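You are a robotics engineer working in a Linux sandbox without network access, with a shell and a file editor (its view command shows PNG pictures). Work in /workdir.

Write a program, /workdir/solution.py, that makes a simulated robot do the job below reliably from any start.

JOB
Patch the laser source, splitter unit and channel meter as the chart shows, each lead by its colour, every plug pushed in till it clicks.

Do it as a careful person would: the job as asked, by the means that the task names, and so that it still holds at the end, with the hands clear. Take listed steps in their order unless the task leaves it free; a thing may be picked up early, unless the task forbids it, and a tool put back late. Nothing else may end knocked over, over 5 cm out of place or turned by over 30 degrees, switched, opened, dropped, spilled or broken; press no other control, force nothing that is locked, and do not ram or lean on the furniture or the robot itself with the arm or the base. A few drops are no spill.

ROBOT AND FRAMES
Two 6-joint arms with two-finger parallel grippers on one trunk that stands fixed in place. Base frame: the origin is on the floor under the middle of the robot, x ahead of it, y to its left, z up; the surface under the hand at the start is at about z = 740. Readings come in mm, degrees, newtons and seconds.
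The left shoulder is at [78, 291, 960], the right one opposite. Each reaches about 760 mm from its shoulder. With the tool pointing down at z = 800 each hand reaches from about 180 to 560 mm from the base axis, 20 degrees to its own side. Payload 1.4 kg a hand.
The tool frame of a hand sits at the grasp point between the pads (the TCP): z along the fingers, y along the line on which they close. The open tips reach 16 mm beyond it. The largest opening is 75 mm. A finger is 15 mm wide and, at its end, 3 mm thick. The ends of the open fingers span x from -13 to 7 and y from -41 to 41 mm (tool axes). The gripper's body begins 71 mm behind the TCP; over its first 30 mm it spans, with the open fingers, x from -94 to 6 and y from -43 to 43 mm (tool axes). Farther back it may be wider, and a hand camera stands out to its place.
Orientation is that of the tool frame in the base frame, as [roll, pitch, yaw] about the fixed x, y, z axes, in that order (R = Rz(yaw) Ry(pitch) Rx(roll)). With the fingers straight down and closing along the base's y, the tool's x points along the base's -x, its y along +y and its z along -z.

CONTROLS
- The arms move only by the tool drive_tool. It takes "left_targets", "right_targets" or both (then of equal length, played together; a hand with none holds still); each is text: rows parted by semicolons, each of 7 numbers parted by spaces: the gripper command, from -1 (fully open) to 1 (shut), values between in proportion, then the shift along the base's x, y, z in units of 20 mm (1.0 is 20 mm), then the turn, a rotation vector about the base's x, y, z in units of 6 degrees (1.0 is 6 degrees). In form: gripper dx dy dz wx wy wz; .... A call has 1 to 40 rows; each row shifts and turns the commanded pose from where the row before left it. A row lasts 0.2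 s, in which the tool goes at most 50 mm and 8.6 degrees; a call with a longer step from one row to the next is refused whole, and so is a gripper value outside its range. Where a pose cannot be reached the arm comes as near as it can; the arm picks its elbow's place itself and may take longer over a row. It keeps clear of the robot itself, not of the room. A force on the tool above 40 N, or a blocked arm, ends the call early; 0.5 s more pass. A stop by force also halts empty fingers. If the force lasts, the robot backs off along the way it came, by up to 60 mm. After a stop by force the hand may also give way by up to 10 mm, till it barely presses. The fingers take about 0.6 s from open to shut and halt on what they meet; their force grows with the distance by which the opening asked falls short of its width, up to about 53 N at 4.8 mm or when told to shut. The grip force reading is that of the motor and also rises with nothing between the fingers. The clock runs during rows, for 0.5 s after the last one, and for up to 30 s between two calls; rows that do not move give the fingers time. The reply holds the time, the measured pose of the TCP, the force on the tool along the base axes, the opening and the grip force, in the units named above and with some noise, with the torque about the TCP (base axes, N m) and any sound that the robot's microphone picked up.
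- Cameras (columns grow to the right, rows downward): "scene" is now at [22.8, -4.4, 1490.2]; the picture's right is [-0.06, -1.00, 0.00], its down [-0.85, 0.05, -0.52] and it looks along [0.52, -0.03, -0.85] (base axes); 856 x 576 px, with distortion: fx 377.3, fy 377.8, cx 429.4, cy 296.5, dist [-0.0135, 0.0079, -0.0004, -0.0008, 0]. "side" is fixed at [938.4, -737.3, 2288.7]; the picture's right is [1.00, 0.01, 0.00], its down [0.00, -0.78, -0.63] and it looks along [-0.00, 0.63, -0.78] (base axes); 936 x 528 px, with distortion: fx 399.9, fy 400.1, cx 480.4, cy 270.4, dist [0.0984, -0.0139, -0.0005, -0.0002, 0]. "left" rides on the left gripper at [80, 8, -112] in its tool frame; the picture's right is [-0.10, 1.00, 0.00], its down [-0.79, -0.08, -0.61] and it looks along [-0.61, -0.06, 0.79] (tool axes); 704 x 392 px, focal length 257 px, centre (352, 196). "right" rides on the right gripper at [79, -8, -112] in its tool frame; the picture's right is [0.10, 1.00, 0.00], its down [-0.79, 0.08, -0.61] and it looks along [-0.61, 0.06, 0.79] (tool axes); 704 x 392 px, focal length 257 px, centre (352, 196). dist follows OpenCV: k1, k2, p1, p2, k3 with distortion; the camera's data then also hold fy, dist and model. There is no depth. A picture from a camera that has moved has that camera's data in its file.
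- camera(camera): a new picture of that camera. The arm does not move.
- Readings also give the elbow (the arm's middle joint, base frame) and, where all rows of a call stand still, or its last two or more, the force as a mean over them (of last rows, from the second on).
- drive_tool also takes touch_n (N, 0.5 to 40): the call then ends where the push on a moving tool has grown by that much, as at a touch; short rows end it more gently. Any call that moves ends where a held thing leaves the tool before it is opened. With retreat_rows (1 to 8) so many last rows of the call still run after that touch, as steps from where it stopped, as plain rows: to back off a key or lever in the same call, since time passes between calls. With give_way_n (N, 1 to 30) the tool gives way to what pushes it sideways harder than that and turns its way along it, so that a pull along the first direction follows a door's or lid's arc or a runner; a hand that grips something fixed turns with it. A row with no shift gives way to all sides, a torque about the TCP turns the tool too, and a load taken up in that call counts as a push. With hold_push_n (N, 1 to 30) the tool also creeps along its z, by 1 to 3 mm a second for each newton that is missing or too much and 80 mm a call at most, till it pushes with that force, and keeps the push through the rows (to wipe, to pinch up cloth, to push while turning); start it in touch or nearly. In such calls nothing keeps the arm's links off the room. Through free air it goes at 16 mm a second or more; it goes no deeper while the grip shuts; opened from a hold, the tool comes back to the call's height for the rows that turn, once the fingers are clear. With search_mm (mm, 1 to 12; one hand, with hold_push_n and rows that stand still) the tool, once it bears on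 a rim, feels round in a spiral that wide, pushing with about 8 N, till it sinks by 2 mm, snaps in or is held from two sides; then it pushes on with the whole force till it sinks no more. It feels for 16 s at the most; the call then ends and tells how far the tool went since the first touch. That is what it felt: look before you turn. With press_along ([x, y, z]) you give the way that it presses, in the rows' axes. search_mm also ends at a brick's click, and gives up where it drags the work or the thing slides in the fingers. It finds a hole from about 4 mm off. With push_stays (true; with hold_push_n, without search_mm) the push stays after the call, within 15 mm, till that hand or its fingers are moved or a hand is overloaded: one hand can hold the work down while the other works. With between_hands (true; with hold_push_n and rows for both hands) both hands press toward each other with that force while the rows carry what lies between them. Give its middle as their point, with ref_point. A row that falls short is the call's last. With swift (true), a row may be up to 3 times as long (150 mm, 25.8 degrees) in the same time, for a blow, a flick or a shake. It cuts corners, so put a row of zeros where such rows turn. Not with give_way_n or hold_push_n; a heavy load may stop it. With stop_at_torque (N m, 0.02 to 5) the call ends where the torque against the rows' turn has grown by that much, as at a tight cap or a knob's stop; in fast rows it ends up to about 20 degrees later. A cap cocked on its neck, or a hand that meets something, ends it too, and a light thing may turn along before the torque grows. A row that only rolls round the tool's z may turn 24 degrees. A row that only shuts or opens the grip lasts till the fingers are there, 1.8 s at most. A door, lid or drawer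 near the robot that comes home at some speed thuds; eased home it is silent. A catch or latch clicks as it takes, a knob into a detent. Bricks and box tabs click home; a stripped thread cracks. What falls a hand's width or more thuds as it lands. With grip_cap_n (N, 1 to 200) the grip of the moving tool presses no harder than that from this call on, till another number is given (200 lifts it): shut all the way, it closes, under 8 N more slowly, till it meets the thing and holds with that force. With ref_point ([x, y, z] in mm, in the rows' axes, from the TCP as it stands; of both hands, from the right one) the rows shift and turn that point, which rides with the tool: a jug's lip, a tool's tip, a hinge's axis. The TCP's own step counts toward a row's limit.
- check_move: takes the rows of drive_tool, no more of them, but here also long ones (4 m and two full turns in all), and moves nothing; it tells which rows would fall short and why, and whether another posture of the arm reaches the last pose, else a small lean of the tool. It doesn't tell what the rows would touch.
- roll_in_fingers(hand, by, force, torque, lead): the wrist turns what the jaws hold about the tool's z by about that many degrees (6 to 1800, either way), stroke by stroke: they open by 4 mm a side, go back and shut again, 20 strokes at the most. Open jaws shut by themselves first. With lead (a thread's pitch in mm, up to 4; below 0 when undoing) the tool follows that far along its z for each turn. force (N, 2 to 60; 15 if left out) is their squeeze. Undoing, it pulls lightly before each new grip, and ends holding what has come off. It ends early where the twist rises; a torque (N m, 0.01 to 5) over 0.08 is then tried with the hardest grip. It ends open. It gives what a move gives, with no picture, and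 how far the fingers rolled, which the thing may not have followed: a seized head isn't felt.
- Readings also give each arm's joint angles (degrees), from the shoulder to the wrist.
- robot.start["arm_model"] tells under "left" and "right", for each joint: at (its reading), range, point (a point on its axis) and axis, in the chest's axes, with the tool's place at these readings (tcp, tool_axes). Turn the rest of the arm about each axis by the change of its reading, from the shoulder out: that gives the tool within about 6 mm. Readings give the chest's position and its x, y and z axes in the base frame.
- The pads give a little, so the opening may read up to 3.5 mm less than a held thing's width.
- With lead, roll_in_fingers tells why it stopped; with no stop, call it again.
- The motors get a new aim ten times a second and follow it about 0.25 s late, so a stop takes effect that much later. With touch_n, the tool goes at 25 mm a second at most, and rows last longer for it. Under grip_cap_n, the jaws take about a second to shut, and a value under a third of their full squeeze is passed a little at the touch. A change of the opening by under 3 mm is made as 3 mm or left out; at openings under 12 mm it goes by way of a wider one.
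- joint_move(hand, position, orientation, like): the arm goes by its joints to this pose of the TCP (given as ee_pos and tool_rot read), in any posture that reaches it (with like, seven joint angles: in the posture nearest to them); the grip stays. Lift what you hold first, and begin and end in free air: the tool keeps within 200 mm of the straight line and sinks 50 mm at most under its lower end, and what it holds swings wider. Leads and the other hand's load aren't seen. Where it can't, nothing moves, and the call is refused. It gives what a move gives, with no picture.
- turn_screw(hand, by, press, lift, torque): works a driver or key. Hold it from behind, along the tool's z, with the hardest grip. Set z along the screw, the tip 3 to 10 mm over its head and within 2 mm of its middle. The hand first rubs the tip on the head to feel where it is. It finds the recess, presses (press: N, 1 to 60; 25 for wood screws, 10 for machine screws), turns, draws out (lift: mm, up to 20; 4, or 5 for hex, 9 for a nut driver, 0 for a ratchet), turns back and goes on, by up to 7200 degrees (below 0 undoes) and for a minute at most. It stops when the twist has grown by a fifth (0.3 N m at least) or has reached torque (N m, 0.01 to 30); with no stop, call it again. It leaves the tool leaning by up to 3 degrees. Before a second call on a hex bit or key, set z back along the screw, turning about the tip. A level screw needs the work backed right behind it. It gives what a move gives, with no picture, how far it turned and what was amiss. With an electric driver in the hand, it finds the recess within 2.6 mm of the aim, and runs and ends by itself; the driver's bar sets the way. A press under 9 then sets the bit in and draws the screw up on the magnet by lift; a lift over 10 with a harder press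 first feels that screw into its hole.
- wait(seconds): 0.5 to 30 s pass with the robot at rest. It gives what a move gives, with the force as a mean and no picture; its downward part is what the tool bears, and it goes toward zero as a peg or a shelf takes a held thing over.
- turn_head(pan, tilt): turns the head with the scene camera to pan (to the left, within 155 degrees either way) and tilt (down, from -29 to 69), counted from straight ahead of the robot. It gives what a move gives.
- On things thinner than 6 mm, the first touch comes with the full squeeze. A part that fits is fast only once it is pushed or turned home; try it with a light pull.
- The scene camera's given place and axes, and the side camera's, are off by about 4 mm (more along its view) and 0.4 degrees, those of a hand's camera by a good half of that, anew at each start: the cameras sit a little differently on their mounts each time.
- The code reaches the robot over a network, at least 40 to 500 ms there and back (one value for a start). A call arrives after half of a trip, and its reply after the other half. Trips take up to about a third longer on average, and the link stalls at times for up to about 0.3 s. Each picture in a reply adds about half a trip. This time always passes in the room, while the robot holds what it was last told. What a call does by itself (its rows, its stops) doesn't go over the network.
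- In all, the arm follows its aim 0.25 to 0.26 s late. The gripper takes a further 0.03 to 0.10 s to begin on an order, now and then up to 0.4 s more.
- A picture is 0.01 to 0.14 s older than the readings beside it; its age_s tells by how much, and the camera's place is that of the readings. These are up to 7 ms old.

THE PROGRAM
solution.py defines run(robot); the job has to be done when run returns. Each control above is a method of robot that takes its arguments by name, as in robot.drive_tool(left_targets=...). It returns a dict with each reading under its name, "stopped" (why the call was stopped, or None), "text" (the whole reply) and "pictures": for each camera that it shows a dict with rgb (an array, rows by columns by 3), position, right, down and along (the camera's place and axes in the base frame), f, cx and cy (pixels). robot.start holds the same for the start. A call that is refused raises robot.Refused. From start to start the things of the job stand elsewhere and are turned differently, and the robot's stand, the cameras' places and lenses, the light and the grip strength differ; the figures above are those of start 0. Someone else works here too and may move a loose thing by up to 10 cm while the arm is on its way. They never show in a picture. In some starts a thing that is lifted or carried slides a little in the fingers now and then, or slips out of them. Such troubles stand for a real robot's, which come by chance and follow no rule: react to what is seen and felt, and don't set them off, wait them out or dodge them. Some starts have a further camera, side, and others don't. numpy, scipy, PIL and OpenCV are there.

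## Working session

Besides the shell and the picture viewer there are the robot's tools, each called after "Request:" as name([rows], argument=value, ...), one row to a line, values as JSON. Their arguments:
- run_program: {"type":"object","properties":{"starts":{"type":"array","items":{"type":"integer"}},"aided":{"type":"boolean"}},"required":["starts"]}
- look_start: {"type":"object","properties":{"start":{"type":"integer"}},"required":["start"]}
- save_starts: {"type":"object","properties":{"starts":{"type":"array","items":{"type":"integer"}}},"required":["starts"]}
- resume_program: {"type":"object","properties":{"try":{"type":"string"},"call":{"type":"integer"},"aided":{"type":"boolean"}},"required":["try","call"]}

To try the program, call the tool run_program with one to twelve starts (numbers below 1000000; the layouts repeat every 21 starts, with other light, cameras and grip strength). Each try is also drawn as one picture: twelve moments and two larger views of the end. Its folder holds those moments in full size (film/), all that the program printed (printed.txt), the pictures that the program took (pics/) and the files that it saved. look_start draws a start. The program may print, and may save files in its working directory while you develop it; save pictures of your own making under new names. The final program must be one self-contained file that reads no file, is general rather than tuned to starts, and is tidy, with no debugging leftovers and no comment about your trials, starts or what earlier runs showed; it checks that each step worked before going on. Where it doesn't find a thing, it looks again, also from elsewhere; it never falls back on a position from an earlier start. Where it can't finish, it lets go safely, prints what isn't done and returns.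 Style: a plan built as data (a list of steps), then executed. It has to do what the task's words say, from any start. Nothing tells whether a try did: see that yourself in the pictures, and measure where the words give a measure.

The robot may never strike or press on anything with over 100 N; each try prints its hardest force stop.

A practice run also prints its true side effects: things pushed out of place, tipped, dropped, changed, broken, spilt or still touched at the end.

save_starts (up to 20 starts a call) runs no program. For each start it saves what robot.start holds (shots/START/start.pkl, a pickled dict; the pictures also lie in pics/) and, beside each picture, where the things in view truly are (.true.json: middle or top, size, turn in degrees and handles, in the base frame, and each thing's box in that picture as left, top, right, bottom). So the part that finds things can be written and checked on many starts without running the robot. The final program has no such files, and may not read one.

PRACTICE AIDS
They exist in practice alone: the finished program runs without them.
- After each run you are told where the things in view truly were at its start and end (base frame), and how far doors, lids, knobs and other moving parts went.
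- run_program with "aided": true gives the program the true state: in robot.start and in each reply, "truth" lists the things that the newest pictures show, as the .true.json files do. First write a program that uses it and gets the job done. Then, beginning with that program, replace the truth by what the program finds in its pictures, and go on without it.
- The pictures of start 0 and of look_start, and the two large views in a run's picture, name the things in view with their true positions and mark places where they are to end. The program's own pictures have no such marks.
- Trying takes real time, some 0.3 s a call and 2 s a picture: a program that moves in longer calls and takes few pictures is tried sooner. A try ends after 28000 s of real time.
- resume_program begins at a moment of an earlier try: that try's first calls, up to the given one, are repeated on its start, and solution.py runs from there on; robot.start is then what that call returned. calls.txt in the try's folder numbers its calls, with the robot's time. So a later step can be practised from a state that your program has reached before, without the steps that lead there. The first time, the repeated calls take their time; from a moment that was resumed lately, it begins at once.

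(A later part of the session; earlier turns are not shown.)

```bash
cd /workdir && cat src/b_panel.py src/bb_plug.py
```

```text
# ---------------------------------------------------------------- the panel in a picture

PATCH_STEP = 0.5


def mouth_template(step, blur):
    """A port's face seen straight on: a dark mouth in a pale rim."""
    profiles = []
    for half, rim in zip(np.array(MOUTH) / 2, (1.8, 1.8)):
        count = int(round((half + rim) / step))
        along = np.abs(np.arange(-count, count + 1) * step)
        profiles.append(1 / (1 + np.exp(1.7 * (along - half) / blur)))
    return (1 - np.outer(profiles[1], profiles[0])).astype(np.float32)


def match_patch(view, middle, template, radius, least):
    """The pixel at which a patch of an upright face is found near where it should be."""
    margin = 2 * int(radius / PATCH_STEP)
    size = (template.shape[1] + margin, template.shape[0] + margin)
    patch, pixels = view.flatten(view.grey, middle, -EY, -EZ, size, PATCH_STEP)
    scores = cv2.matchTemplate(patch, template, cv2.TM_CCOEFF_NORMED)
    _, best, _, (column, row) = cv2.minMaxLoc(scores)
    if best < least or not (0 < column < margin and 0 < row < margin):
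        return None
    window = np.s_[row:row + template.shape[0], column:column + template.shape[1]]
    if not view.holds(pixels[window]).all() or patch[window].std() < 5:
        return None
    right = column + vertex(*scores[row, column - 1:column + 2]) - margin / 2
    down = row + vertex(*scores[row - 1:row + 2, column]) - margin / 2
    return view.pixel(middle - PATCH_STEP * (right * EY + down * EZ))


def match_edge(view, middle, along, across, sign):
    """A sighting of a straight edge within two pixels of where it should be."""
    middle = np.array(middle)
    here, ahead, beside = view.project([middle, middle + along, middle + across])
    way = (ahead - here) / np.linalg.norm(ahead - here)
    normal = np.array([-way[1], way[0]])
    normal *= np.sign(normal @ (beside - here))
    offsets = np.arange(-4, 4.1, 0.5)
    pixels = here + offsets[None, :, None] * normal + np.arange(-5, 6)[:, None, None] * way
    if not view.holds(pixels).all():
        return None
    slopes = sign * np.gradient(view.sample(view.grey, pixels), axis=1)
    slope = slopes.mean(0)
    peak = 3 + int(np.argmax(slope[3:-3]))
    if peak in (3, len(slope) - 4) or slope[peak] < 2.5 or slopes[:, peak].min() < 0.3 * slope[peak]:
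        return None
    offset = offsets[peak] + 0.5 * vertex(*slope[peak - 1:peak + 2])
    return [*middle, *normal, normal @ here + offset, 0.6]


def point_sightings(point, pixel, spread=0.25):
    """Sightings are rows: a point, a direction in the picture, how far along it the point shows, the spread."""
    return [[*point, 1, 0, pixel[0], spread], [*point, 0, 1, pixel[1], spread]]


def sighting_misses(view, sightings, camera):
    pixels = view.project(sightings[:, :3], camera)
    return ((pixels * sightings[:, 3:5]).sum(-1) - sightings[:, 5]) / sightings[:, 6]


def fit_pose(misses_at, start, expected, covariance, scales):
    """The pose that best suits some sightings and what was expected; stray sightings count little."""
    information = np.linalg.inv(covariance)
    trials = np.vstack([np.zeros(6), 0.01 * np.eye(6)])
    for scale in scales:
        misses = misses_at(moved(start, trials))
        slope = (misses[1:] - misses[0]) / 0.01
        weighted = slope / (1 + (misses[0] / scale) ** 2)
        start = moved(start, np.linalg.solve(weighted @ slope.T + information,
                                             -weighted @ misses[0] - information @ gap(expected, start)))
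    return start


def fit_camera(view, sightings, expected, covariance):
    """Set the view's camera to suit the sightings and what was expected; give those that agree."""
    sightings = np.array(sightings)
    view.camera = fit_pose(lambda cameras: sighting_misses(view, sightings, cameras), view.camera,
                           expected, covariance, (60, 30, 15, 8, 4, 3, 2, 2, 2))
    return sightings[np.abs(sighting_misses(view, sightings, view.camera)) < 3.5]


def find_port_row(view):
    """Sightings of the row of ports, wherever it lies in the picture, by its pattern of gaps."""
    best = {}
    for depth in (0.0, -60.0, 60.0, -120.0, 120.0):
        face, pixels = view.flatten(view.grey, (depth, 0, PORT_Z), -EY, -EZ, (1300, 300), 1.0)
        template = mouth_template(1.0, 1.2)
        scores = cv2.matchTemplate(face, template, cv2.TM_CCOEFF_NORMED)
        rows, columns = np.nonzero((scores > 0.6) & (scores == cv2.dilate(scores, np.ones((9, 9)))))
        order = np.argsort(-scores[rows, columns])[:80]
        spots = np.column_stack([columns, rows])[order] + np.array(template.shape[::-1]) // 2
        for first, second in np.ndindex(len(spots), len(spots)):
            step = spots[second] - spots[first]
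            if 28 < step[0] < 50 and abs(step[1]) < 0.25 * step[0]:
                for index in (1, 2, 3, 4, 6, 7, 8):
                    row = grow_port_row(spots, {index: first, index + 1: second})
                    if len(row) > len(best):
                        best = {port: pixels[spots[spot][1], spots[spot][0]] for port, spot in row.items()}
    if len(best) < 8:
        return None
    names = list(PORTS)
    return [row for port, pixel in best.items() for row in point_sightings(port_point(names[port]), pixel, 0.7)]


def grow_port_row(spots, row):
    """From two neighbouring ports outward, take each spot that lies where the next port belongs."""
    along = np.array(list(PORTS.values()))
    seed = min(row)
    for port in sorted(set(range(len(along))) - set(row), key=lambda other: abs(other - seed - 0.5)):
        near = sorted(row, key=lambda other: abs(other - port))[:3]
        first, last = near[0], near[-1]
        scale = (spots[row[first]] - spots[row[last]]) / (along[first] - along[last])
        reach = along[port] - along[first]
        distances = np.linalg.norm(spots - spots[row[first]] - scale * reach, axis=1)
        if distances.min() < 1.5 + 0.05 * abs(reach):
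            row[port] = int(np.argmin(distances))
    return row


class Panel:
    """The marks by which a camera is placed: free mouths, edges, and the labels as first seen."""
    LABEL_SIZE = (48, 40)

    def __init__(self):
        self.filled = {}
        self.label_patches = {name: [] for name in PORTS}
        self.labels = {}

    @staticmethod
    def label_point(name):
        return np.array([FRONT_X, PORTS[name], LABEL_Z])

    @staticmethod
    def faces(view, point, least):
        way = point - view.camera[:3, 3]
        return way[0] > least * np.linalg.norm(way)

    def patch_sightings(self, view, radius):
        found = []
        for name in PORTS:
            point = port_point(name)
            blur = 0.2 + 0.8 * np.linalg.norm(point - view.camera[:3, 3]) / view.focal
            marks = [] if name in self.filled else [(point, mouth_template(PATCH_STEP, blur), 0.8)]
            if name in self.labels:
                marks.append((self.label_point(name), self.labels[name], 0.85))
            for middle, template, least in marks:
                pixel = match_patch(view, middle, template, radius, least) if self.faces(view, middle, 0.4) else None
                if pixel is not None:
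                    found += point_sightings(middle, pixel)
        return found

    def locate(self, view, covariance):
        """Move the view's camera to where the marks show it to be; give the sightings that agree."""
        expected = view.camera
        lever = np.linalg.norm(port_point("2") - expected[:3, 3])
        spread = np.sqrt(np.trace(covariance[:3, :3]) + np.radians(lever) ** 2 * np.trace(covariance[3:, 3:]))
        sightings = self.patch_sightings(view, np.clip(2.5 * spread, 4, 16))
        if len(sightings) >= 6:
            fit_camera(view, sightings, expected, covariance)
            sightings = self.patch_sightings(view, 2.5)
        if len(sightings) >= 6:
            fit_camera(view, sightings, expected, covariance)
            edges = [match_edge(view, *edge) for edge in EDGES]
            kept = fit_camera(view, sightings + [edge for edge in edges if edge], expected, covariance)
            if np.sum(kept[:, 6] < 0.5) >= max(6, 0.7 * len(sightings)):
                return kept
        view.camera = expected
        return None

    def collect_labels(self, view):
        """Keep the labels that this well-placed view shows from the front, clear of the fingers."""
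        for name in PORTS:
            middle = self.label_point(name)
            patch, pixels = view.flatten(view.grey, middle, -EY, -EZ, self.LABEL_SIZE, PATCH_STEP)
            if self.faces(view, middle, 0.6) and view.shows(pixels).all():
                distance = np.linalg.norm(middle - view.camera[:3, 3])
                self.label_patches[name].append((distance, (patch - patch.mean()) / (patch.std() + 1)))

    def settle_labels(self):
        for name, patches in self.label_patches.items():
            nearest = sorted(patches, key=lambda entry: entry[0])[:3]
            if nearest:
                self.labels[name] = np.median([patch for _, patch in nearest], axis=0).astype(np.float32)


# ---------------------------------------------------------------- an arm's errors

class Calibration:
    """Where an arm's hand truly is in the panel frame, for given readings of its joints.

    The unknowns are the shoulder's pose (6), the joints' offsets (6), their sag under the
    arm's weight (6) and the seat of the camera on the hand (6).
    """
    SPREAD = np.array([100, 200, 8, 0.7, 0.7, 8] + [1.5, 1.5, 1.5, 3, 3, 3] + [0.001, 0.03, 0.05, 0.1, 0.1, 0.1]
                      + [2.5, 2.5, 2.5, 0.3, 0.3, 0.3])
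    SCATTER = np.diag([0.5, 0.5, 0.5, 0.15, 0.15, 0.15]) ** 2

    def __init__(self, chain, mount, panel_guess):
        self.chain, self.mount = chain, mount
        self.to_shoulder = pose(-chain.points[0])
        self.shoulder = pose(chain.points[0] - panel_guess)
        self.errors = np.zeros(len(self.SPREAD))
        self.covariance = np.diag(self.SPREAD ** 2)
        self.views = []
        self.finger_sightings = None

    def tool(self, joints, errors=None):
        errors = self.errors if errors is None else errors
        lever = self.chain.jacobian(joints)[2]
        true_joints = joints + errors[..., 6:12] + errors[..., 12:18] * lever
        return self.shoulder @ poses(errors[..., :6]) @ self.to_shoulder @ self.chain.forward(true_joints)

    def shoulder_place(self):
        return (self.shoulder @ poses(self.errors[:6]))[:3, 3]

    def jacobian(self, joints):
        tools = np.array([self.tool(joints + nudge) for nudge in np.vstack([np.zeros(6), 0.01 * np.eye(6)])])
        return gap(tools[0], tools[1:]).T / 0.01

    def seat(self, errors=None):
        """The camera's pose in the tool frame."""
        return self.mount @ poses((self.errors if errors is None else errors)[..., 18:])

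    def trials(self):
        return self.errors + np.vstack([np.zeros(len(self.SPREAD)), 0.001 * np.eye(len(self.SPREAD))])

    def camera(self, joints):
        """The camera's pose, and how that moves with each unknown."""
        trials = self.trials()
        cameras = self.tool(joints, trials) @ self.seat(trials)
        return cameras[0], gap(cameras[0], cameras[1:]).T / 0.001

    def expect(self, joints):
        camera, slope = self.camera(joints)
        return camera, slope @ self.covariance @ slope.T + self.SCATTER

    def joints_for(self, tool, guess):
        """The readings at which the tool truly has this pose, and by how much it falls short."""
        joints = np.array(guess, float)
        for _ in range(6):
            wanted = self.chain.forward(joints) @ np.linalg.inv(self.tool(joints)) @ tool
            joints, miss = self.chain.inverse(wanted, joints)
            if miss > 60 or np.abs(gap(self.tool(joints), tool)).max() < 0.03:
                break
        return joints, np.abs(gap(self.tool(joints), tool) * [1, 1, 1, 3, 3, 3]).max()

    def learn(self, view, sightings, rounds=1):
        self.views.append((view.without_pixels(), sightings))
        self.refit(rounds)

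    def refit(self, rounds):
        nudges = np.vstack([np.zeros(6), 0.01 * np.eye(6)])
        for _ in range(rounds):
            information = np.diag(self.SPREAD ** -2.0)
            pull = -information @ self.errors
            for view, sightings in self.views:
                camera, slope = self.camera(view.joints)
                misses = sighting_misses(view, sightings, moved(camera, nudges))
                rates = (misses[1:] - misses[0]) / 0.01
                loosen = np.linalg.inv(np.eye(6) + rates @ rates.T @ self.SCATTER)
                information += slope.T @ loosen @ rates @ rates.T @ slope
                pull -= slope.T @ loosen @ rates @ misses[0]
            if self.finger_sightings:
                misses = sighting_misses(*self.finger_sightings, self.seat(self.trials()))
                rates = (misses[1:] - misses[0]) / 0.001
                information += rates @ rates.T
                pull -= rates @ misses[0]
            self.covariance = np.linalg.inv(information)
            self.errors = self.errors + self.covariance @ pull


# ---------------------------------------------------------------- a plug in a picture

HUES = {"red": 2.0, "orange": 21.0, "yellow": 56.0, "green": 143.0, "blue": -138.0}


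def block(front, back, width, height, chamfer):
    """The corners of a bar with cut edges."""
    ring = [(y * (width / 2 - cut), z * (height / 2 - chamfer + cut))
            for y in (-1, 1) for z in (-1, 1) for cut in (0, chamfer)]
    ends = [(y * (width / 2 - chamfer), z * (height / 2 - chamfer)) for y in (-1, 1) for z in (-1, 1)]
    return np.array([(x, *spot) for x in (front - chamfer, back + chamfer) for spot in ring]
                    + [(x, *spot) for x in (front, back) for spot in ends])


def cone(front, back, front_radius, back_radius):
    angles = np.arange(16) * np.pi / 8
    return np.array([(x, radius * np.cos(angle), radius * np.sin(angle))
                     for x, radius in ((front, front_radius), (back, back_radius)) for angle in angles])


# The plug's frame: the origin in the middle of the nose's end, x forward, z up as it lies.
PLUG_PARTS = [block(0, -9.2, 8.5, 7.1, 0.3), block(-9.2, -30.8, 11, 9.8, 0.8), cone(-30.8, -55, 3.75, 1.95)]
PLUG_MIDDLE = np.array([-18.0, 0.0, 0.0])
BOOT_END = np.array([-55.0, 0.0, 0.0])
LYING_Z = 4.9
LYING_SPREADS = (6, 6, 0.6, 1, 2, 12)


def heading(frame):
    return np.degrees(np.arctan2(frame[1, 0], frame[0, 0]))


def apart(plug, other):
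    return np.linalg.norm(place(plug, PLUG_MIDDLE) - place(other, PLUG_MIDDLE))


def tints(rgb, white):
    """For each lead colour, how strongly each pixel shows it."""
    red, green, blue = np.moveaxis(rgb * (white.mean() / white), -1, 0)
    chroma = np.dstack([red - (green + blue) / 2, 0.866 * (green - blue)]).astype(np.float32)
    smooth = cv2.GaussianBlur(chroma, (0, 0), 0.8)
    hue = np.degrees(np.arctan2(smooth[..., 1], smooth[..., 0]))
    offs = np.array([np.abs(wrapped(hue - own)) for own in HUES.values()])
    return {colour: np.maximum(chroma @ np.float32([np.cos(np.radians(own)), np.sin(np.radians(own))]), 0)
            * (off <= np.minimum(offs.min(0), 22)) for (colour, own), off in zip(HUES.items(), offs)}


def coloured(view, colour):
    """The pixels that are more than half covered by something of this colour."""
    tint = view.tints[colour]
    return (tint > 8 + 0.15 * view.grey) & (tint > 0.4 * cv2.dilate(tint, np.ones((3, 3))))


def outline(view, plug):
    """Points of the plug that make its outline in this view, and the outward way at each."""
    corners = [view.project(place(plug, part)).astype(np.float32) for part in PLUG_PARTS]
    hulls = [cv2.convexHull(pixels, returnPoints=False)[:, 0] for pixels in corners]
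    points, normals = [], []
    for index, (part, pixels, hull) in enumerate(zip(PLUG_PARTS, corners, hulls)):
        others = [corners[other][hulls[other]] for other in range(len(hulls)) if other != index]
        for first, second in zip(hull, np.roll(hull, -1)):
            way = pixels[second] - pixels[first]
            count = min(int(np.linalg.norm(way) / 1.5), 12)
            for share in (np.arange(count) + 0.5) / max(count, 1):
                normal = np.array([way[1], -way[0]]) / np.linalg.norm(way)
                beyond = tuple(map(float, pixels[first] + share * way + normal))
                point = part[first] + share * (part[second] - part[first])
                if point[0] > -54 and all(cv2.pointPolygonTest(other, beyond, True) < -1 for other in others):
                    points.append(point)
                    normals.append(normal)
    return np.reshape(points, (-1, 3)), np.reshape(normals, (-1, 2))


def outline_sightings(view, colour, plug, radius):
    """Sightings of the plug's outline within so many pixels of where it should be, and how many were sought."""
    points, normals = outline(view, plug)
    starts = view.project(place(plug, points))
    offsets = np.arange(-radius - 1.5, radius + 1.6, 0.5)
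    pixels = starts[:, None] + offsets[:, None] * normals[:, None]
    shown = view.holds(pixels).all(1)
    found = []
    if shown.any():
        profiles = view.sample(view.tints[colour], pixels[shown])
        for point, normal, start, profile in zip(points[shown], normals[shown], starts[shown], profiles):
            inside, outside = profile[:-6], profile[6:]
            level = (inside + outside) / 2
            crossings = np.nonzero((inside > 10) & (outside < 0.35 * inside)
                                   & (profile[3:-3] >= level) & (profile[4:-2] < level))[0]
            if len(crossings):
                at = crossings[np.argmin(np.abs(offsets[crossings + 3]))]
                offset = offsets[at + 3] + 0.5 * (profile[at + 3] - level[at]) / (profile[at + 3] - profile[at + 4])
                found.append([*point, *normal, normal @ start + offset, 0.5 if point[0] > -31.5 else 1.0])
    return np.reshape(found, (-1, 7)), len(points)


def fit_plug(view, colour, expected, spreads, radii=(6, 3, 2)):
    """The plug's pose near the expected one, and the share of its outline that shows there.

    The spreads are those of shifts along, and turns about, the plug's own axes.
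    """
    axes = np.kron(np.eye(2), expected[:3, :3])
    covariance = axes @ np.diag(np.square(spreads)) @ axes.T
    plug, share = expected, 0.0
    for radius in radii:
        sightings, sought = outline_sightings(view, colour, plug, radius)
        if len(sightings) < 6:
            return plug, 0.0

        def misses_at(plugs):
            return sighting_misses(view, sightings, np.linalg.inv(plugs) @ view.camera)

        plug = fit_pose(misses_at, plug, expected, covariance, (2.0 * radius, radius, 1.5))
        share = np.sum(np.abs(misses_at(plug)) < 1.7) / sought
    return plug, share


def draw_parts(view, parts, shape, corner=(0, 0)):
    """The silhouette of some convex parts, in a picture whose top left pixel is the view's corner."""
    image = np.zeros(shape, np.uint8)
    for part in parts:
        hull = cv2.convexHull(np.round((view.project(part) - corner) * 8).astype(np.int32))
        cv2.fillConvexPoly(image, hull, 1, shift=3)
    return image


def match_plugs(view, mask, guesses, radius):
    """Each guess with how well its silhouette suits the mask, and the shift in pixels at which it does."""
    pixels = np.concatenate([view.project(place(guess, np.vstack(PLUG_PARTS))) for guess in guesses])
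    corner = np.floor(pixels.min(0)) - 3
    size = np.minimum(np.ceil(pixels.max(0) - corner) + 4, 400).astype(int)
    columns, rows = (np.arange(-radius, count + radius) + low for count, low in zip(size, corner))
    grid = np.float32(np.meshgrid(columns, rows))
    window = cv2.remap(mask.astype(np.float32), grid[0], grid[1], cv2.INTER_NEAREST)
    matches = []
    for guess in guesses:
        template = draw_parts(view, [place(guess, part) for part in PLUG_PARTS], size[::-1], corner)
        scores = cv2.matchTemplate(window, template.astype(np.float32), cv2.TM_CCOEFF_NORMED)
        _, score, _, spot = cv2.minMaxLoc(scores)
        matches.append((score, guess, np.array(spot) - radius))
    return sorted(matches, key=lambda match: -match[0])


def lying_plugs(view, colour, boxes):
    """The poses of the plugs of this colour that lie on the bench in this view, the clearest first."""
    mask = coloured(view, colour)
    radii = cv2.distanceTransform(mask.astype(np.uint8), cv2.DIST_L2, 5)
    rows, columns = np.nonzero((radii > 2.2) & (radii == cv2.dilate(radii, np.ones((9, 9)))))
    order = np.argsort(-radii[rows, columns])
    tried, found = [], []
    for row, column in zip(rows[order], columns[order]):
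        middle = view.at_height([column, row], LYING_Z)
        way = middle - view.camera[:3, 3]
        scale = way @ view.camera[:3, 2] / view.focal
        if (not 3.4 < radii[row, column] * scale < 11 or np.linalg.norm(way) > min(520, -4.5 * way[2])
                or any(np.linalg.norm(middle - other) < 16 for other in tried)
                or inside(middle - np.outer(np.arange(0, 1, 0.01), way), boxes).any()):
            continue
        tried.append(middle)
        guesses = [pose(middle, turn("z", yaw)) @ pose(-PLUG_MIDDLE) for yaw in range(0, 360, 12)]
        fits = []
        for _, guess, shift in match_plugs(view, mask, guesses, int(12 / scale))[:3]:
            start = moved(guess, [*(view.at_height(shift + [column, row], LYING_Z) - middle), 0, 0, 0])
            fits.append(fit_plug(view, colour, start, LYING_SPREADS, (3, 2, 2)))
        plug, share = max(fits, key=lambda fit: fit[1])
        if share > 0.62:
            found.append((plug, share))
            tried += [place(plug, [x, 0, 0]) for x in (-8, -22, -36)]
    return [plug for plug, _ in sorted(found, key=lambda fit: -fit[1])]


def inside(points, boxes, margin=0.0):
    """Which points lie in one of the boxes, each given by its lowest and its highest corner."""
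    boxes = np.reshape(boxes, (-1, 2, 3))
    points = np.asarray(points)[..., None, :]
    return ((points > boxes[:, 0] - margin) & (points < boxes[:, 1] + margin)).all(-1).any(-1)
```

```bash
cd /workdir && cat src/d_bench.py src/e_grip.py src/f_work.py
```

```text
# ---------------------------------------------------------------- learning an arm's errors

# Places of the TCP (y toward the arm's own side, from the middle of its stretch), yaw and tilt.
CALIBRATION_POSES = [((-130, 70, 140), 0, 38), ((-90, 140, 110), 0, 35), ((-70, 60, 75), 0, 35),
                     ((-90, 0, 110), 0, 35), ((-150, 60, 110), -40, 25), ((-150, 10, 110), 40, 25),
                     ((-200, 50, 130), 0, 20)]


def find_panel(hand, guess):
    """Look along the bench until the row of ports shows, and take a first fix from it."""
    for x, y, z in ((-160, 60, 170), (-160, 180, 170), (-160, -60, 170), (-120, 120, 150), (-200, 0, 200)):
        hand.calibration = Calibration(hand.chain, hand.mount, guess)
        tool = pose((x, hand.side * y - 0.5 * guess[1], z), tool_axes(0, 38))
        if hand.solve(tool) is None:
            continue
        hand.go(tool)
        view = hand.look()
        sightings = find_port_row(view)
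        if sightings:
            kept = fit_camera(view, sightings, *hand.calibration.expect(view.joints))
            if len(kept) >= 14:
                hand.calibration.learn(view, kept, rounds=4)
                return
    raise Trouble(f"the {hand.name} camera does not find the row of ports")


def learn_fingertips(hand, views):
    """Tie the camera's seat to the open fingers, whose tips show in all its pictures."""
    lights = [view.rgb.max(2) for view in views]
    lights += [np.max(lights, axis=0)] * 3
    view = views[0].without_pixels()
    view.camera = hand.calibration.seat()
    sightings = []
    for point in (FINGERTIP, FINGERTIP * [1, -1, 1]):
        pixels = [pixel for pixel in (fingertip_pixel(view, light, point) for light in lights) if pixel is not None]
        if not pixels:
            raise Trouble(f"the {hand.name} camera does not show the fingertips")
        sightings += point_sightings(point, np.median(pixels, axis=0), 0.7)
    hand.calibration.finger_sightings = (view, np.array(sightings))
    hand.calibration.refit(2)


def calibrate(hand, guess):
    """Learn an arm's errors, its camera's colour cast and the look of the labels."""
    find_panel(hand, guess)
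    middle = np.clip(hand.calibration.shoulder_place()[1] - hand.side * 270, -220, 100)
    views = []
    for (x, y, z), yaw, tilt in CALIBRATION_POSES:
        tool = pose((x, middle + hand.side * y, z), tool_axes(hand.side * yaw, tilt))
        if hand.solve(tool) is not None:
            hand.go(tool)
            views.append(hand.look())
            hand.calibration.refit(1)
    views = [view for view in views if view.placed]
    if len(views) < 4:
        raise Trouble(f"the {hand.name} camera shows the ports from too few places")
    learn_fingertips(hand, views)
    for view in views:
        view.camera, covariance = hand.calibration.expect(view.joints)
        if hand.panel.locate(view, covariance) is not None:
            hand.panel.collect_labels(view)
    hand.panel.settle_labels()
    bench = np.vstack([view.rgb[10:60, 200:500].reshape(-1, 3) for view in views])
    hand.white = np.median(bench, axis=0)


# ---------------------------------------------------------------- the chart

def read_chart(view):
    """The colour of each port, from the ten lines that leave the chart's row of ports."""
    face, pixels = view.flatten(view.rgb, (340, -50, 140), -EY, -turn("y", 25) @ EZ, (640, 220), 1.0)
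    face = cv2.blur(face, (1, 5))
    paper = cv2.medianBlur(np.clip(face, 1, 255).astype(np.uint8), 15).astype(np.float32) + 1
    stripes = tints(100 * face / paper, np.ones(3))
    strongest = np.max(list(stripes.values()), axis=0) * view.holds(pixels)
    peaks = (strongest > 14) & (strongest == cv2.dilate(strongest, np.ones((1, 15))))
    names = np.array(list(stripes))[np.argmax(list(stripes.values()), axis=0)]
    readings = Counter()
    for row_names, row_peaks in zip(names, peaks):
        columns = np.nonzero(row_peaks)[0]
        for first in range(len(columns) - len(PORTS) + 1):
            lines = columns[first:first + len(PORTS)]
            gaps = np.diff(lines) / np.median(np.diff(lines))
            spaced = np.all(gaps[[0, 5]] > 1.4) and np.all(np.abs(np.delete(gaps, [0, 5]) - 1) < 0.25)
            if spaced and set(Counter(row_names[lines]).values()) == {2}:
                readings[tuple(map(str, row_names[lines]))] += 1
    for colours, votes in readings.most_common(1):
        if votes >= 4 and votes > 0.7 * sum(readings.values()):
            return dict(zip(PORTS, colours))
    return None


# ---------------------------------------------------------------- the bench

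class Bench:
    """What lies on the bench, as last seen: the loose plugs, and a map of the leads' colours."""
    CORNER = np.array([-400.0, -700.0])
    SHAPE = (520, 1400)
    UNSEEN, BARE = -1, 0

    def __init__(self, panel):
        self.panel = panel
        self.loose = {colour: [] for colour in HUES}
        self.map = np.full(self.SHAPE, self.UNSEEN, np.int8)
        cells = np.moveaxis(np.indices(self.SHAPE), 0, -1) + self.CORNER
        self.points = np.dstack([cells, np.full(self.SHAPE, 2.0)])

    def boxes(self):
        """What stands up from the bench: the units, their ports and the plugs in them."""
        return UNITS + [[(-48, PORTS[name] - 6, -50), (0, PORTS[name] + 6, PORT_Z + 5)] for name in self.panel.filled]

    def update(self, view):
        """Take in the leads and the loose plugs that this view shows, and give those plugs."""
        pixels = view.project(self.points).astype(np.float32)
        marks = np.zeros(view.grey.shape, np.int16)
        for number, colour in enumerate(HUES, 1):
            marks[coloured(view, colour)] = number
        marks[view.hidden] = self.UNSEEN
        seen = cv2.remap(marks, pixels[..., 0], pixels[..., 1], cv2.INTER_NEAREST, borderValue=self.UNSEEN)
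        near = np.linalg.norm(self.points - view.camera[:3, 3], axis=-1) < min(480, 3 * view.camera[2, 3])
        fresh = near & (seen != self.UNSEEN)
        self.map[fresh] = seen[fresh]
        found = {colour: lying_plugs(view, colour, self.boxes()) for colour in HUES}
        for colour, plugs in found.items():
            for plug in plugs:
                self.forget(colour, plug)
            self.loose[colour] = (plugs + self.loose[colour])[:self.count_loose(colour)]
        return found

    def count_loose(self, colour):
        return 2 - list(self.panel.filled.values()).count(colour)

    def forget(self, colour, plug):
        self.loose[colour] = [other for other in self.loose[colour] if apart(other, plug) > 30]

    def marks_at(self, points):
        cells = np.clip(np.round(points[..., :2] - self.CORNER).astype(int), 0, np.array(self.SHAPE) - 1)
        return self.map[cells[..., 0], cells[..., 1]]


# ---------------------------------------------------------------- ways to take a plug

# The hand's tilt along the plug, its turn off the plug's heading (the pads turn the plug as they shut),
# its lean to the side, and the place along the plug.
Grip = namedtuple("Grip", "tilt skew lean along")
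BODY = -22.5
PLUGGING_GRIPS = [Grip(*choice, BODY) for choice in product((35, 30, 40, 25), (0, -12, 12, -24, 24), (0, -10, 10, -20, 20))]
MOVING_GRIPS = [Grip(*choice) for choice in product((15, 0), (0, -20, 20, 180, 160, -160), (0, -12, 12, -24, 24), (BODY, -42))]
HOVER = 80.0
TRAVEL_Z = 130.0
CARRY_Z = 100.0
LEAD_LENGTH = 400.0


def grip_gape(grip):
    return 20 + 18 * abs(np.sin(np.radians(grip.skew)))


def grip_frame(plug, grip):
    """The frame on the plug's axis, midway between the pads."""
    middle = place(plug, [grip.along, 0, 0]) * [1, 1, 0] + LYING_Z * EZ
    return pose(middle, turn("z", heading(plug) + grip.skew) @ turn("x", grip.lean))


def fingertip_height(tool, gape):
    return place(tool, np.vstack(finger_parts(gape)[:2]))[:, 2].min()


def grip_pose(plug, grip):
    """The tool's pose with the open fingers on the bench on both sides of the plug."""
    frame, axes = grip_frame(plug, grip), tool_axes(0, grip.tilt)
    tool = frame @ pose(axes @ [2, 0, -8] * EX, axes)
    tool[:3, 3] -= frame[:3, 2] * fingertip_height(tool, grip_gape(grip)) / frame[2, 2]
    return tool


def raised(tool, height):
    return moved(tool, [0, 0, height, 0, 0, 0])


def held_pose(plug, tool, grip):
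    """Where the plug will lie in the tool frame once the pads have turned it."""
    axes = tool_axes(0, grip.tilt).T @ turn("z", 180 * round(grip.skew / 180))
    middle = place(np.linalg.inv(tool) @ plug, [grip.along, 0, 0]) * [1, 0, 1]
    return pose(middle, axes) @ pose((-grip.along, 0, 0))


def plain_hold(tilt):
    """The plug in the tool frame after a square grip at this tilt."""
    plug, grip = pose(LYING_Z * EZ), Grip(tilt, 0, 0, BODY)
    return held_pose(plug, grip_pose(plug, grip), grip)


def at_port(port, held, x, height=0.0):
    """The tool's pose with the held plug in line with a port and its nose at x."""
    return pose(port_point(port) + [x, 0, height]) @ np.linalg.inv(held)


def reaches_port(hand, port, held):
    return all(hand.solve(at_port(port, held, *spot)) is not None for spot in ((16, 0), (-14, 0), (-14, 45)))


def reaches_down(hand, tool):
    return all(hand.solve(raised(tool, height)) is not None for height in (-8, 50))


def grip_cost(bench, colour, plug, grip):
    """How awkward a grip is, mostly for other leads under the fingers; endless if the hand has no room."""
    gape = grip_gape(grip)
    if inside(place(grip_pose(plug, grip), HAND_POINTS[round(gape)]), bench.boxes(), 3).any():
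        return np.inf
    under = corners(np.arange(-11, 12), np.arange(-gape / 2 - 4, gape / 2 + 4.1), (0,))
    marks = bench.marks_at(place(grip_frame(plug, grip), under))
    foreign = np.sum((marks > 0) & (marks != 1 + list(HUES).index(colour)))
    skew = abs(np.sin(np.radians(grip.skew)))
    return foreign / 10 + 5 * skew + abs(grip.lean) / 7 + abs(grip.tilt - 34) / 15 + (grip.along != BODY)


HAND_POINTS = {gape: hand_points(gape) for gape in {round(grip_gape(grip)) for grip in PLUGGING_GRIPS + MOVING_GRIPS}}


# ---------------------------------------------------------------- taking, laying down and plugging in

RIM_X = -1.6
SEATED_X = 8.75
HELD_SPREADS = (3, 0.5, 3, 1, 8, 1)


def find_near(bench, hand, colour, plug, reach):
    """Look, and give the plug's pose if it lies within reach of where it was."""
    view = hand.look()
    found = sorted(bench.update(view)[colour], key=lambda other: apart(other, plug))
    if found and apart(found[0], plug) < reach:
        return found[0]
    fitted, share = fit_plug(view, colour, plug, LYING_SPREADS)
    if share > 0.5 and apart(fitted, plug) < reach:
        return fitted
    if not found or apart(found[0], plug) > 30:
        bench.forget(colour, plug)
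    raise Trouble(f"the {colour} plug is not where it was")


def take(bench, hand, colour, plug, grip):
    """Pick the plug off the bench and give its pose in the tool frame."""
    hand.gape = grip_gape(grip)
    hand.go(raised(grip_pose(plug, grip), 25))
    for height in (25, 10, 10):
        plug = find_near(bench, hand, colour, plug, 12) if height > 10 else plug
        hand.settle(raised(grip_pose(plug, grip), 11), 1.2)
        hand.touch_down(11)
        view = hand.look()
        drop = pose(-fingertip_height(view.tool, hand.gape) * EZ)
        view.camera, view.tool, hand.trim = drop @ view.camera, drop @ view.tool, drop @ hand.trim
        plug, share = fit_plug(view, colour, plug, LYING_SPREADS)
        miss = grip_frame(plug, grip)[:3, :3].T @ gap(grip_pose(plug, grip), view.tool)[:3]
        LOG('  touch', drop[2, 3], 'share', share, 'miss', miss, view.placed)
        if share < 0.4 or drop[2, 3] < -8:
            raise Trouble(f"the fingers did not come down beside the {colour} plug")
        if -3 < miss[0] < 2 and abs(miss[1]) < 4.5:
            break
        hand.nudge([0, 0, 15, 0, 0, 0], speed=8.0)
    else:
        raise Trouble(f"the fingers do not settle beside the {colour} plug")
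    hand.set_gape(SHUT)
    least, most = (8.5, 11.8) if grip.along == BODY else (2.5, 7.5)
    LOG('  opening', hand.read("opening"))
    if not least < hand.read("opening") < most:
        hand.set_gape(grip_gape(grip))
        raise Trouble(f"the grip on the {colour} plug is {hand.read('opening'):.1f} mm wide")
    bench.forget(colour, plug)
    hand.rise(60, speed=12.0)
    return check_hold(hand, hand.look(), colour, held_pose(plug, view.tool, grip))


def slid(hand, held, distance):
    """The held plug moved along the camera's line of sight, which a picture tells only roughly."""
    sight = held[:3, 3] - hand.calibration.seat()[:3, 3]
    return pose(sight / (sight @ held[:3, 0]) * distance) @ held


def check_hold(hand, view, colour, held):
    """The plug's pose in the tool frame as this view shows it."""
    plug, share = fit_plug(view, colour, view.tool @ held, HELD_SPREADS, (10, 6, 3, 2))
    seen = np.linalg.inv(view.tool) @ plug
    LOG('  hold', round(share, 2), gap(np.eye(4), np.linalg.inv(held) @ seen), hand.read("opening"))
    if hand.read("opening") < 2 or share < 0.3:
        raise Trouble(f"the {colour} plug has slipped in the fingers or out of them")
    return slid(hand, seen, (held[:3, 3] - seen[:3, 3]) @ seen[:3, 0])


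def lay_down(hand, held, plug):
    tool = plug @ np.linalg.inv(held)
    hand.go(raised(tool, 55), speed=25.0)
    hand.go(raised(tool, 10), speed=20.0)
    hand.touch_down(10)
    hand.nudge([0, 0, 3, 0, 0, 0])
    hand.set_gape(22)
    hand.rise(70, speed=15.0)


def push(hand, base, force):
    """Press along the port from these joints with about this force."""
    route = [base + hand.bend(force * EX)]
    if force < 13:
        hand.drive(route, speed=5.0)
    else:
        ahead = hand.chain.jacobian(hand.joints())[:3] @ hand.joint_step([1, 0, 0, 0, 0, 0])
        hand.drive(route, speed=4.0, rest=3, hold_push_n=force, press_along=ahead.tolist(), push_stays=True)


def nose_seen(hand, port, held):
    """Where the nose of the held plug stands from the port's mouth, by a picture under load."""
    view = hand.look(loaded=True)
    if not view.placed:
        raise Trouble(f"the marks round port {port} do not show")
    return (view.tool @ held)[:3, 3] - port_point(port)


def enter(hand, colour, port, held):
    """Bring the nose into the port's mouth; give the plug's pose in the tool frame and the unloaded joints."""
    for attempt in range(6):
        hand.settle(at_port(port, held, -11), 1.5)
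        held = check_hold(hand, hand.look(), colour, held)
        for x in (-7, -5, -3, -1.5, 0):
            step = gap(hand.tool(), at_port(port, held, x))
            hand.nudge(step * [1, 0.5, 0.5, 0.5, 0.5, 0.5])
        base = hand.aim
        push(hand, base, 2.5)
        first = nose_seen(hand, port, held)
        push(hand, base, 5.5)
        second = nose_seen(hand, port, held)
        LOG('  enter', first, second)
        if second[0] > first[0] + 0.6 or second[0] > 6:
            return held
        held = slid(hand, held, np.clip(RIM_X - second[0], -5, 5))
        hand.drive([base], speed=8.0)
        hand.nudge([-9, 0, 0, 0, 0, 0], speed=5.0)
    raise Trouble(f"the {colour} plug does not find the mouth of port {port}")


def press_home(hand, colour, port, held):
    """Push harder and harder till the latch clicks, then ease off."""
    clicks = hand.link.clicks
    base = hand.solve(at_port(port, held, SEATED_X))
    try:
        for force in (7, 9.5, 12, 14, 16, 18, 20, 23, 26):
            push(hand, base, force)
            LOG('  push', force, (hand.tool() @ held)[:3, 3] - port_point(port), hand.link.clicks - clicks)
            if hand.link.clicks > clicks:
                break
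    except Trouble as trouble:
        LOG('  ', trouble)
    hand.drive([base], speed=12.0)
    return hand.link.clicks > clicks
```

```bash
cd /workdir && cat src/g_job.py devtail.txt devlog.py exp_common.py off.py; cat solution.py | tail -80
```

```text
# ---------------------------------------------------------------- the job

# Places of the TCP for a look at the bench (y toward the arm's own side), and the hand's yaw that way.
SURVEYS = [[((-90, 220, 170), 0), ((-230, 220, 170), 0)],
           [((-150, 20, 150), 0), ((-200, 330, 150), 40), ((-160, 120, 120), -45), ((-270, 60, 170), 0)]]
SPOTS = list(product((-130, -165, -200), range(-380, 301, 40), (-60, -30, 0, 30, 60)))
Choice = namedtuple("Choice", "cost hand grip")


class Job:
    """The steps of the job, and what they have found out so far."""

    def __init__(self, robot):
        self.link, self.panel = Link(robot), Panel()
        self.bench = Bench(self.panel)
        self.hands = {name: Hand(self.link, name, self.panel) for name in HANDS}
        self.panel_guess = PANEL_GUESS
        self.chart = {}
        self.busy = None

    def use(self, hand):
        """Give this hand the bench to itself."""
        for other in self.hands.values():
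            if other is not hand and self.busy in (None, other):
                other.park()
        self.busy = hand
        return hand

    def calibrate(self, name):
        hand = self.use(self.hands[name])
        calibrate(hand, self.panel_guess)
        self.panel_guess = hand.chain.points[0] - hand.calibration.shoulder_place()
        LOG('cal', name, self.panel_guess, len(hand.calibration.views), list(self.panel.labels))

    def read_chart(self):
        hand = self.busy
        for camera in ((-40, -40, 260), (-20, -100, 230), (-80, 20, 280), (-60, -160, 260)):
            tool = hand.pose_to_see(np.array(camera, float), (340, -50, 150), 105)
            if hand.solve(tool) is not None:
                hand.go(tool)
                self.chart = read_chart(hand.look())
                if self.chart:
                    return
        raise Trouble("the chart cannot be read")

    def survey(self, colours):
        """Look over the bench, from more and more places, till the loose plugs of these colours are known."""
        for places in SURVEYS:
            for hand in sorted(self.hands.values(), key=lambda hand: hand is not self.busy):
                for (x, y, z), yaw in places:
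                    if all(len(self.bench.loose[colour]) == self.bench.count_loose(colour) for colour in colours):
                        return
                    tool = pose((x, hand.side * y, z), tool_axes(hand.side * yaw, 0))
                    if hand.solve(tool) is not None:
                        self.use(hand).rise(TRAVEL_Z)
                        hand.gape = OPEN
                        hand.go(tool)
                        self.bench.update(hand.look())

    def choose(self, colour, plug, grips, port=None, shunned=()):
        """The least awkward way to take this plug; with a port, a way in which it can then go into that."""
        costs = [(grip_cost(self.bench, colour, plug, grip) + 4 * shunned.count(grip) + 0.3 * (hand is not self.busy),
                  hand, grip) for grip in grips for hand in self.hands.values()]
        fit = {}
        for cost, hand, grip in sorted(costs, key=lambda entry: entry[0]):
            if port and (hand, grip.tilt) not in fit:
                fit[hand, grip.tilt] = reaches_port(hand, port, plain_hold(grip.tilt))
            if cost < np.inf and fit.get((hand, grip.tilt), True) and reaches_down(hand, grip_pose(plug, grip)):
                return Choice(cost, hand, grip)
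        return Choice(np.inf, None, None)

    def plan_patches(self):
        """A step for each empty port. The plugs nearest to the ports go first, while there is room round them."""
        steps = []
        for colour in HUES:
            ports = [port for port in PORTS if self.chart[port] == colour and port not in self.panel.filled]
            plugs = (self.bench.loose[colour] + [None] * 2)[:len(ports)]

            def effort(pairs):
                return sum(min(self.choose(colour, plug, PLUGGING_GRIPS, port).cost, 6) + abs(plug[1, 3] - PORTS[port]) / 60
                           for port, plug in pairs if plug is not None)

            steps += min((list(zip(ports, order)) for order in (plugs, plugs[::-1])), key=effort)

        def distance(step):
            return np.inf if step[1] is None else np.hypot(step[1][0, 3], 2 * max(abs(step[1][1, 3] + 50) - 230, 0))

        return [("patch", *step) for step in sorted(steps, key=distance)]

    def free_spot(self, hand, held, colour, port):
        """A bare place on the bench to lay the held plug, from which it can be taken to its port."""
        anchors = [port_point(name) + BOOT_END for name, other in self.panel.filled.items() if other == colour]
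        ends = anchors + [place(plug, BOOT_END) for plug in self.bench.loose[colour]]
        patch = corners(np.arange(-60, 12, 2), np.arange(-24, 25, 2), (0,))
        here = hand.tool() @ held
        spots = []
        for x, y, yaw in SPOTS:
            plug = pose((x, y, LYING_Z), turn("z", yaw)) @ pose(-PLUG_MIDDLE)
            stretch = max([np.linalg.norm(place(plug, BOOT_END) - end) for end in ends], default=0)
            if not anchors or stretch < LEAD_LENGTH - 40:
                marks = self.bench.marks_at(place(plug, patch))
                clutter = np.sum((marks != Bench.BARE) & (marks != 1 + list(HUES).index(colour)))
                spots.append((clutter / 8 + apart(plug, here) / 100 + abs(wrapped(yaw - heading(here))) / 60
                              + max(stretch - LEAD_LENGTH + 40, 0) / 30, plug))
        takers = [other for other in self.hands.values() if reaches_port(other, port, plain_hold(30))]
        for _, plug in sorted(spots, key=lambda spot: spot[0]):
            if reaches_down(hand, plug @ np.linalg.inv(held)) and any(
                    all(reaches_down(other, grip_pose(plug, Grip(30, skew, 0, BODY))) for skew in (-15, 15))
                    for other in takers):
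                return plug
        raise Trouble(f"there is no free place for the {colour} plug")

    def fetch(self, colour, port, near, shunned):
        """Take a loose plug of this colour, and give the hand, the hold and whether it suits the port."""
        for _ in range(4):
            if not self.bench.loose[colour] or near is not None and min(apart(near, plug) for plug in self.bench.loose[colour]) > 200:
                self.survey([colour])
            if not self.bench.loose[colour]:
                raise Trouble(f"no loose {colour} plug shows")
            plug = min(self.bench.loose[colour], key=lambda plug: 0 if near is None else apart(plug, near))
            choice = self.decide(colour, plug, port, shunned)
            hand = self.use(choice.hand)
            hand.rise(TRAVEL_Z)
            hand.gape = 40
            above = next(tool for tool in (raised(grip_pose(plug, choice.grip), height) for height in (HOVER + 30, HOVER, 50))
                         if hand.solve(tool) is not None)
            hand.go(above)
            near = seen = find_near(self.bench, hand, colour, plug, 150)
            again = self.decide(colour, seen, port, shunned)
            LOG(' fetch', colour, port, seen[:3, 3], round(heading(seen)), again.hand.name, again.grip, round(again.cost, 1))
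            if again.hand is hand and apart(seen, plug) < 25 and np.linalg.norm(gap(above, grip_pose(seen, again.grip))[3:]) < 45:
                hand.go(raised(grip_pose(seen, again.grip), 50))
                shunned.append(again.grip)
                held = take(self.bench, hand, colour, seen, again.grip)
                shunned.pop()
                return hand, held, again.grip in PLUGGING_GRIPS and reaches_port(hand, port, held)
        raise Trouble(f"the {colour} plug does not lie still")

    def decide(self, colour, plug, port, shunned):
        direct = self.choose(colour, plug, PLUGGING_GRIPS, port, shunned)
        if direct.cost < 6:
            return direct
        indirect = self.choose(colour, plug, PLUGGING_GRIPS + MOVING_GRIPS, None, shunned)
        if indirect.hand is None:
            raise Trouble(f"no hand can take the {colour} plug where it lies")
        return direct if direct.cost < indirect.cost + 3 else indirect

    def patch(self, port, near):
        """Put a plug of the chart's colour, the one that lay near here, into this port."""
        colour, shunned = self.chart[port], []
        for _ in range(6):
            try:
                hand, held, suits = self.fetch(colour, port, near, shunned)
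                if not suits:
                    near = self.free_spot(hand, held, colour, port)
                    LOG('  move to', near[:3, 3], heading(near))
                    lay_down(hand, held, near)
                    self.bench.loose[colour].insert(0, near)
                    continue
                self.plug_in(hand, held, colour, port)
                return
            except Trouble as trouble:
                print(f"port {port}: {trouble}")
                LOG('TROUBLE', port, trouble)
                self.let_go()

    def plug_in(self, hand, held, colour, port):
        hand.rise(CARRY_Z)
        way = [at_port(port, held, *spot) for spot in ((-70, 50), (-14, 45), (-14, 0))]
        hand.go(*[tool for tool in way[:2] if hand.solve(tool) is not None], speed=25.0)
        held = check_hold(hand, hand.look(), colour, held)
        hand.go(at_port(port, held, -14), speed=15.0)
        held = enter(hand, colour, port, held)
        clicked = press_home(hand, colour, port, held)
        LOG('  seated', clicked, nose_seen(hand, port, held))
        hand.set_gape(22)
        self.panel.filled[port] = colour
        hand.rise(CARRY_Z + 20, speed=12.0)
        self.bench.update(hand.look())

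    def let_go(self):
        hand = self.busy
        hand.set_gape(22)
        hand.rise(CARRY_Z)

    def park(self):
        self.busy.rise(TRAVEL_Z)
        self.busy.gape = OPEN
        self.busy.park()

    def execute(self, plan):
        for name, *arguments in plan:
            getattr(self, name)(*arguments)


def run(robot):
    job = Job(robot)
    try:
        job.execute([("calibrate", "left"), ("read_chart",), ("calibrate", "right"), ("survey", HUES)])
        plan = job.plan_patches()
        LOG([(step[1], step[2][:2, 3].round().tolist()) for step in plan if step[2] is not None])
        job.execute(plan + [("park",)])
    finally:
        SAVE(job)


import sys as _sys; _sys.path.insert(0,'/workdir')
import devlog as _d
LOG=_d.LOG
def SAVE(job): _d.SAVE(job)
_d.hook(globals())
import pickle,numpy as np,time,types
np.set_printoptions(precision=2,suppress=True,linewidth=200)
_f=None; N=dict(calls=0,pics=0,t=0)
def LOG(*a):
    global _f
    _f=_f or open('dev.txt','w')
    print(f"[{N['calls']:4d} p{N['pics']:3d} {N['t']:5.0f}]",*[round(float(x),2) if isinstance(x,(float,np.floating)) else x for x in a],file=_f,flush=True)
V=[]
def hook(g):
    Link,Hand=g['Link'],g['Hand']; call=Link.call; look=Hand.look
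    def c(self,control,**a):
        N['calls']+=1; r=call(self,control,**a); N['t']=self.readings.get('time',0); N['pics']+=control=='camera'
        for l in r.get('text','').splitlines():
            if l.startswith('heard') and 'snap' not in l: LOG('   !',l)
        return r
    def l(self,loaded=False):
        v=look(self,loaded); t=self.link.readings.get('truth')
        V.append(dict(n=N['pics'],hand=self.name,camera=v.camera.copy(),tool=v.tool.copy(),placed=v.placed,white=self.white,opening=self.read('opening'),filled=dict(self.panel.filled),truth=t,joints=v.joints))
        return v
    Link.call=c; Hand.look=l
def SAVE(job):
    pickle.dump(V,open('views.pkl','wb')); LOG('filled',job.panel.filled,'cpu',time.process_time())
import sys; sys.path.insert(0,'/workdir')
import core, devlog, pickle
from core import *
P=core.LOG=devlog.LOG
devlog.hook(vars(core))
def save(job,*objs,name='state.pkl'):
    link=job.link; r=link.robot; link.robot=None; rd=link.readings; link.readings={k:v for k,v in rd.items() if k!='pictures'}
    pickle.dump((job,)+objs,open(name,'wb')); link.robot=r; link.readings=rd
def load(robot,name):
    o=pickle.load(open(name,'rb')); o[0].link.robot=robot; o[0].link.readings.update(robot.start); return o
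def things(r):
    t=r.get('truth',[]); return t.get('things',[]) if isinstance(t,dict) else t
def truth(job,colour):
    return [(t['centre'],t['yaw'],t['tilt']) for t in things(job.link.readings) if t['name']==colour+' test plug' and t['centre'][2]>760]
import pickle,json,glob,os,sys
from core import *
import core
core.LOG=lambda *a:None
from mont import mont
np.set_printoptions(precision=2,suppress=True,linewidth=200)
def pic(fn):
    p=json.load(open(fn[:-4]+'.json')); p['rgb']=cv2.imread(fn)[:,:,::-1].copy(); return p
def folder(run): return glob.glob(f'/workdir/runs/{run}*')[0] if not os.path.isdir(run) else run
def files(run): return [f for f in sorted(glob.glob(folder(run)+'/pics/*.png'),key=lambda f:int(os.path.basename(f).split('_')[0])) if not os.path.basename(f).startswith('000')]
def records(run): return pickle.load(open(folder(run)+'/views.pkl','rb'))
def view(run,n,R=None):
    r=(R or records(run))[n-1]; v=View(pic(files(run)[n-1]),r['camera'],r['joints']); v.tool=r['tool']; v.placed=r['placed']; v.rec=r
    if r['white'] is not None: v.tints=tints(v.rgb,r['white'])
    parts=[place(v.tool,p) for p in finger_parts(r['opening'])]
    v.hidden=cv2.dilate(draw_parts(v,parts,v.grey.shape),np.ones((9,9)))>0
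    return v
def truth_plugs(n,O):
    seen={}
    for f in glob.glob(f'shots/{n}/pics/*.true.json'):
        for t in json.load(open(f))['things']:
            if t['name'].endswith('test plug'): seen[tuple(t['centre'])]=(t['name'].split()[0],pose(np.array(t['centre'])-O+turn('z',t['yaw']+90)@[26.55,0,0],turn('z',t['yaw']+90)))
    return list(seen.values())
def show(run,ns,cols=2,scale=1.0,crop=None,out='v/a.png'):
    F=files(run); ims=[]
    for n in ns:
        im=cv2.imread(F[n-1])
        if crop: im=im[crop[1]:crop[3],crop[0]:crop[2]]
        im=cv2.resize(im[::-1,::-1],None,fx=scale,fy=scale,interpolation=cv2.INTER_CUBIC if scale>1 else cv2.INTER_AREA)
        cv2.putText(im,f'p{n}',(3,16),0,0.6,(255,0,255),2); ims.append(im)
    mont(ims,out,cols)
if __name__=='__main__':
    a=sys.argv
    show(a[1],[int(x) for x in a[2].split(',')],int(a[3]) if len(a)>3 else 2,float(a[4]) if len(a)>4 else 1,[int(x) for x in a[5].split(',')] if len(a)>5 else None)
import sys; sys.path.insert(0,'/workdir')
from exp_common import *
def run(robot):
    job,held=load(robot,'/workdir/runs/020_start0/state.pkl'); h=job.hands['right']
    port='B'
    pp=pose(port_point(port))
    rd=lambda:gap(pp,h.tool()@held)
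    def cam(loaded=True): return gap(pp,h.look(loaded).tool@held)
    def T(x): return pose(port_point(port)+[x,0,0])@np.linalg.inv(held)
    h.aim=h.joints()
    b=h.solve(T(10)); B=lambda *F:b+h.bend(np.array(F,float),port_point(port))
    h.drive([b],speed=5)
    for F in (18,24,30,36):
        try: h.drive([B(F,0,0),b],speed=18)
        except Trouble as t: P(t)
        P(F,'rd',rd(),'cam',cam(),truth(job,'red'),job.link.clicks)
    for F in (14,18,22,26,30,34):
        try: h.drive([B(F,0,0)],speed=30)
        except Trouble as t: P(str(t)[:70])
        P(F,'rd',rd(),'cam',cam(),h.read('ft_force'),h.read('moment'),truth(job,'red'),job.link.clicks)
        h.drive([b],speed=20)
```

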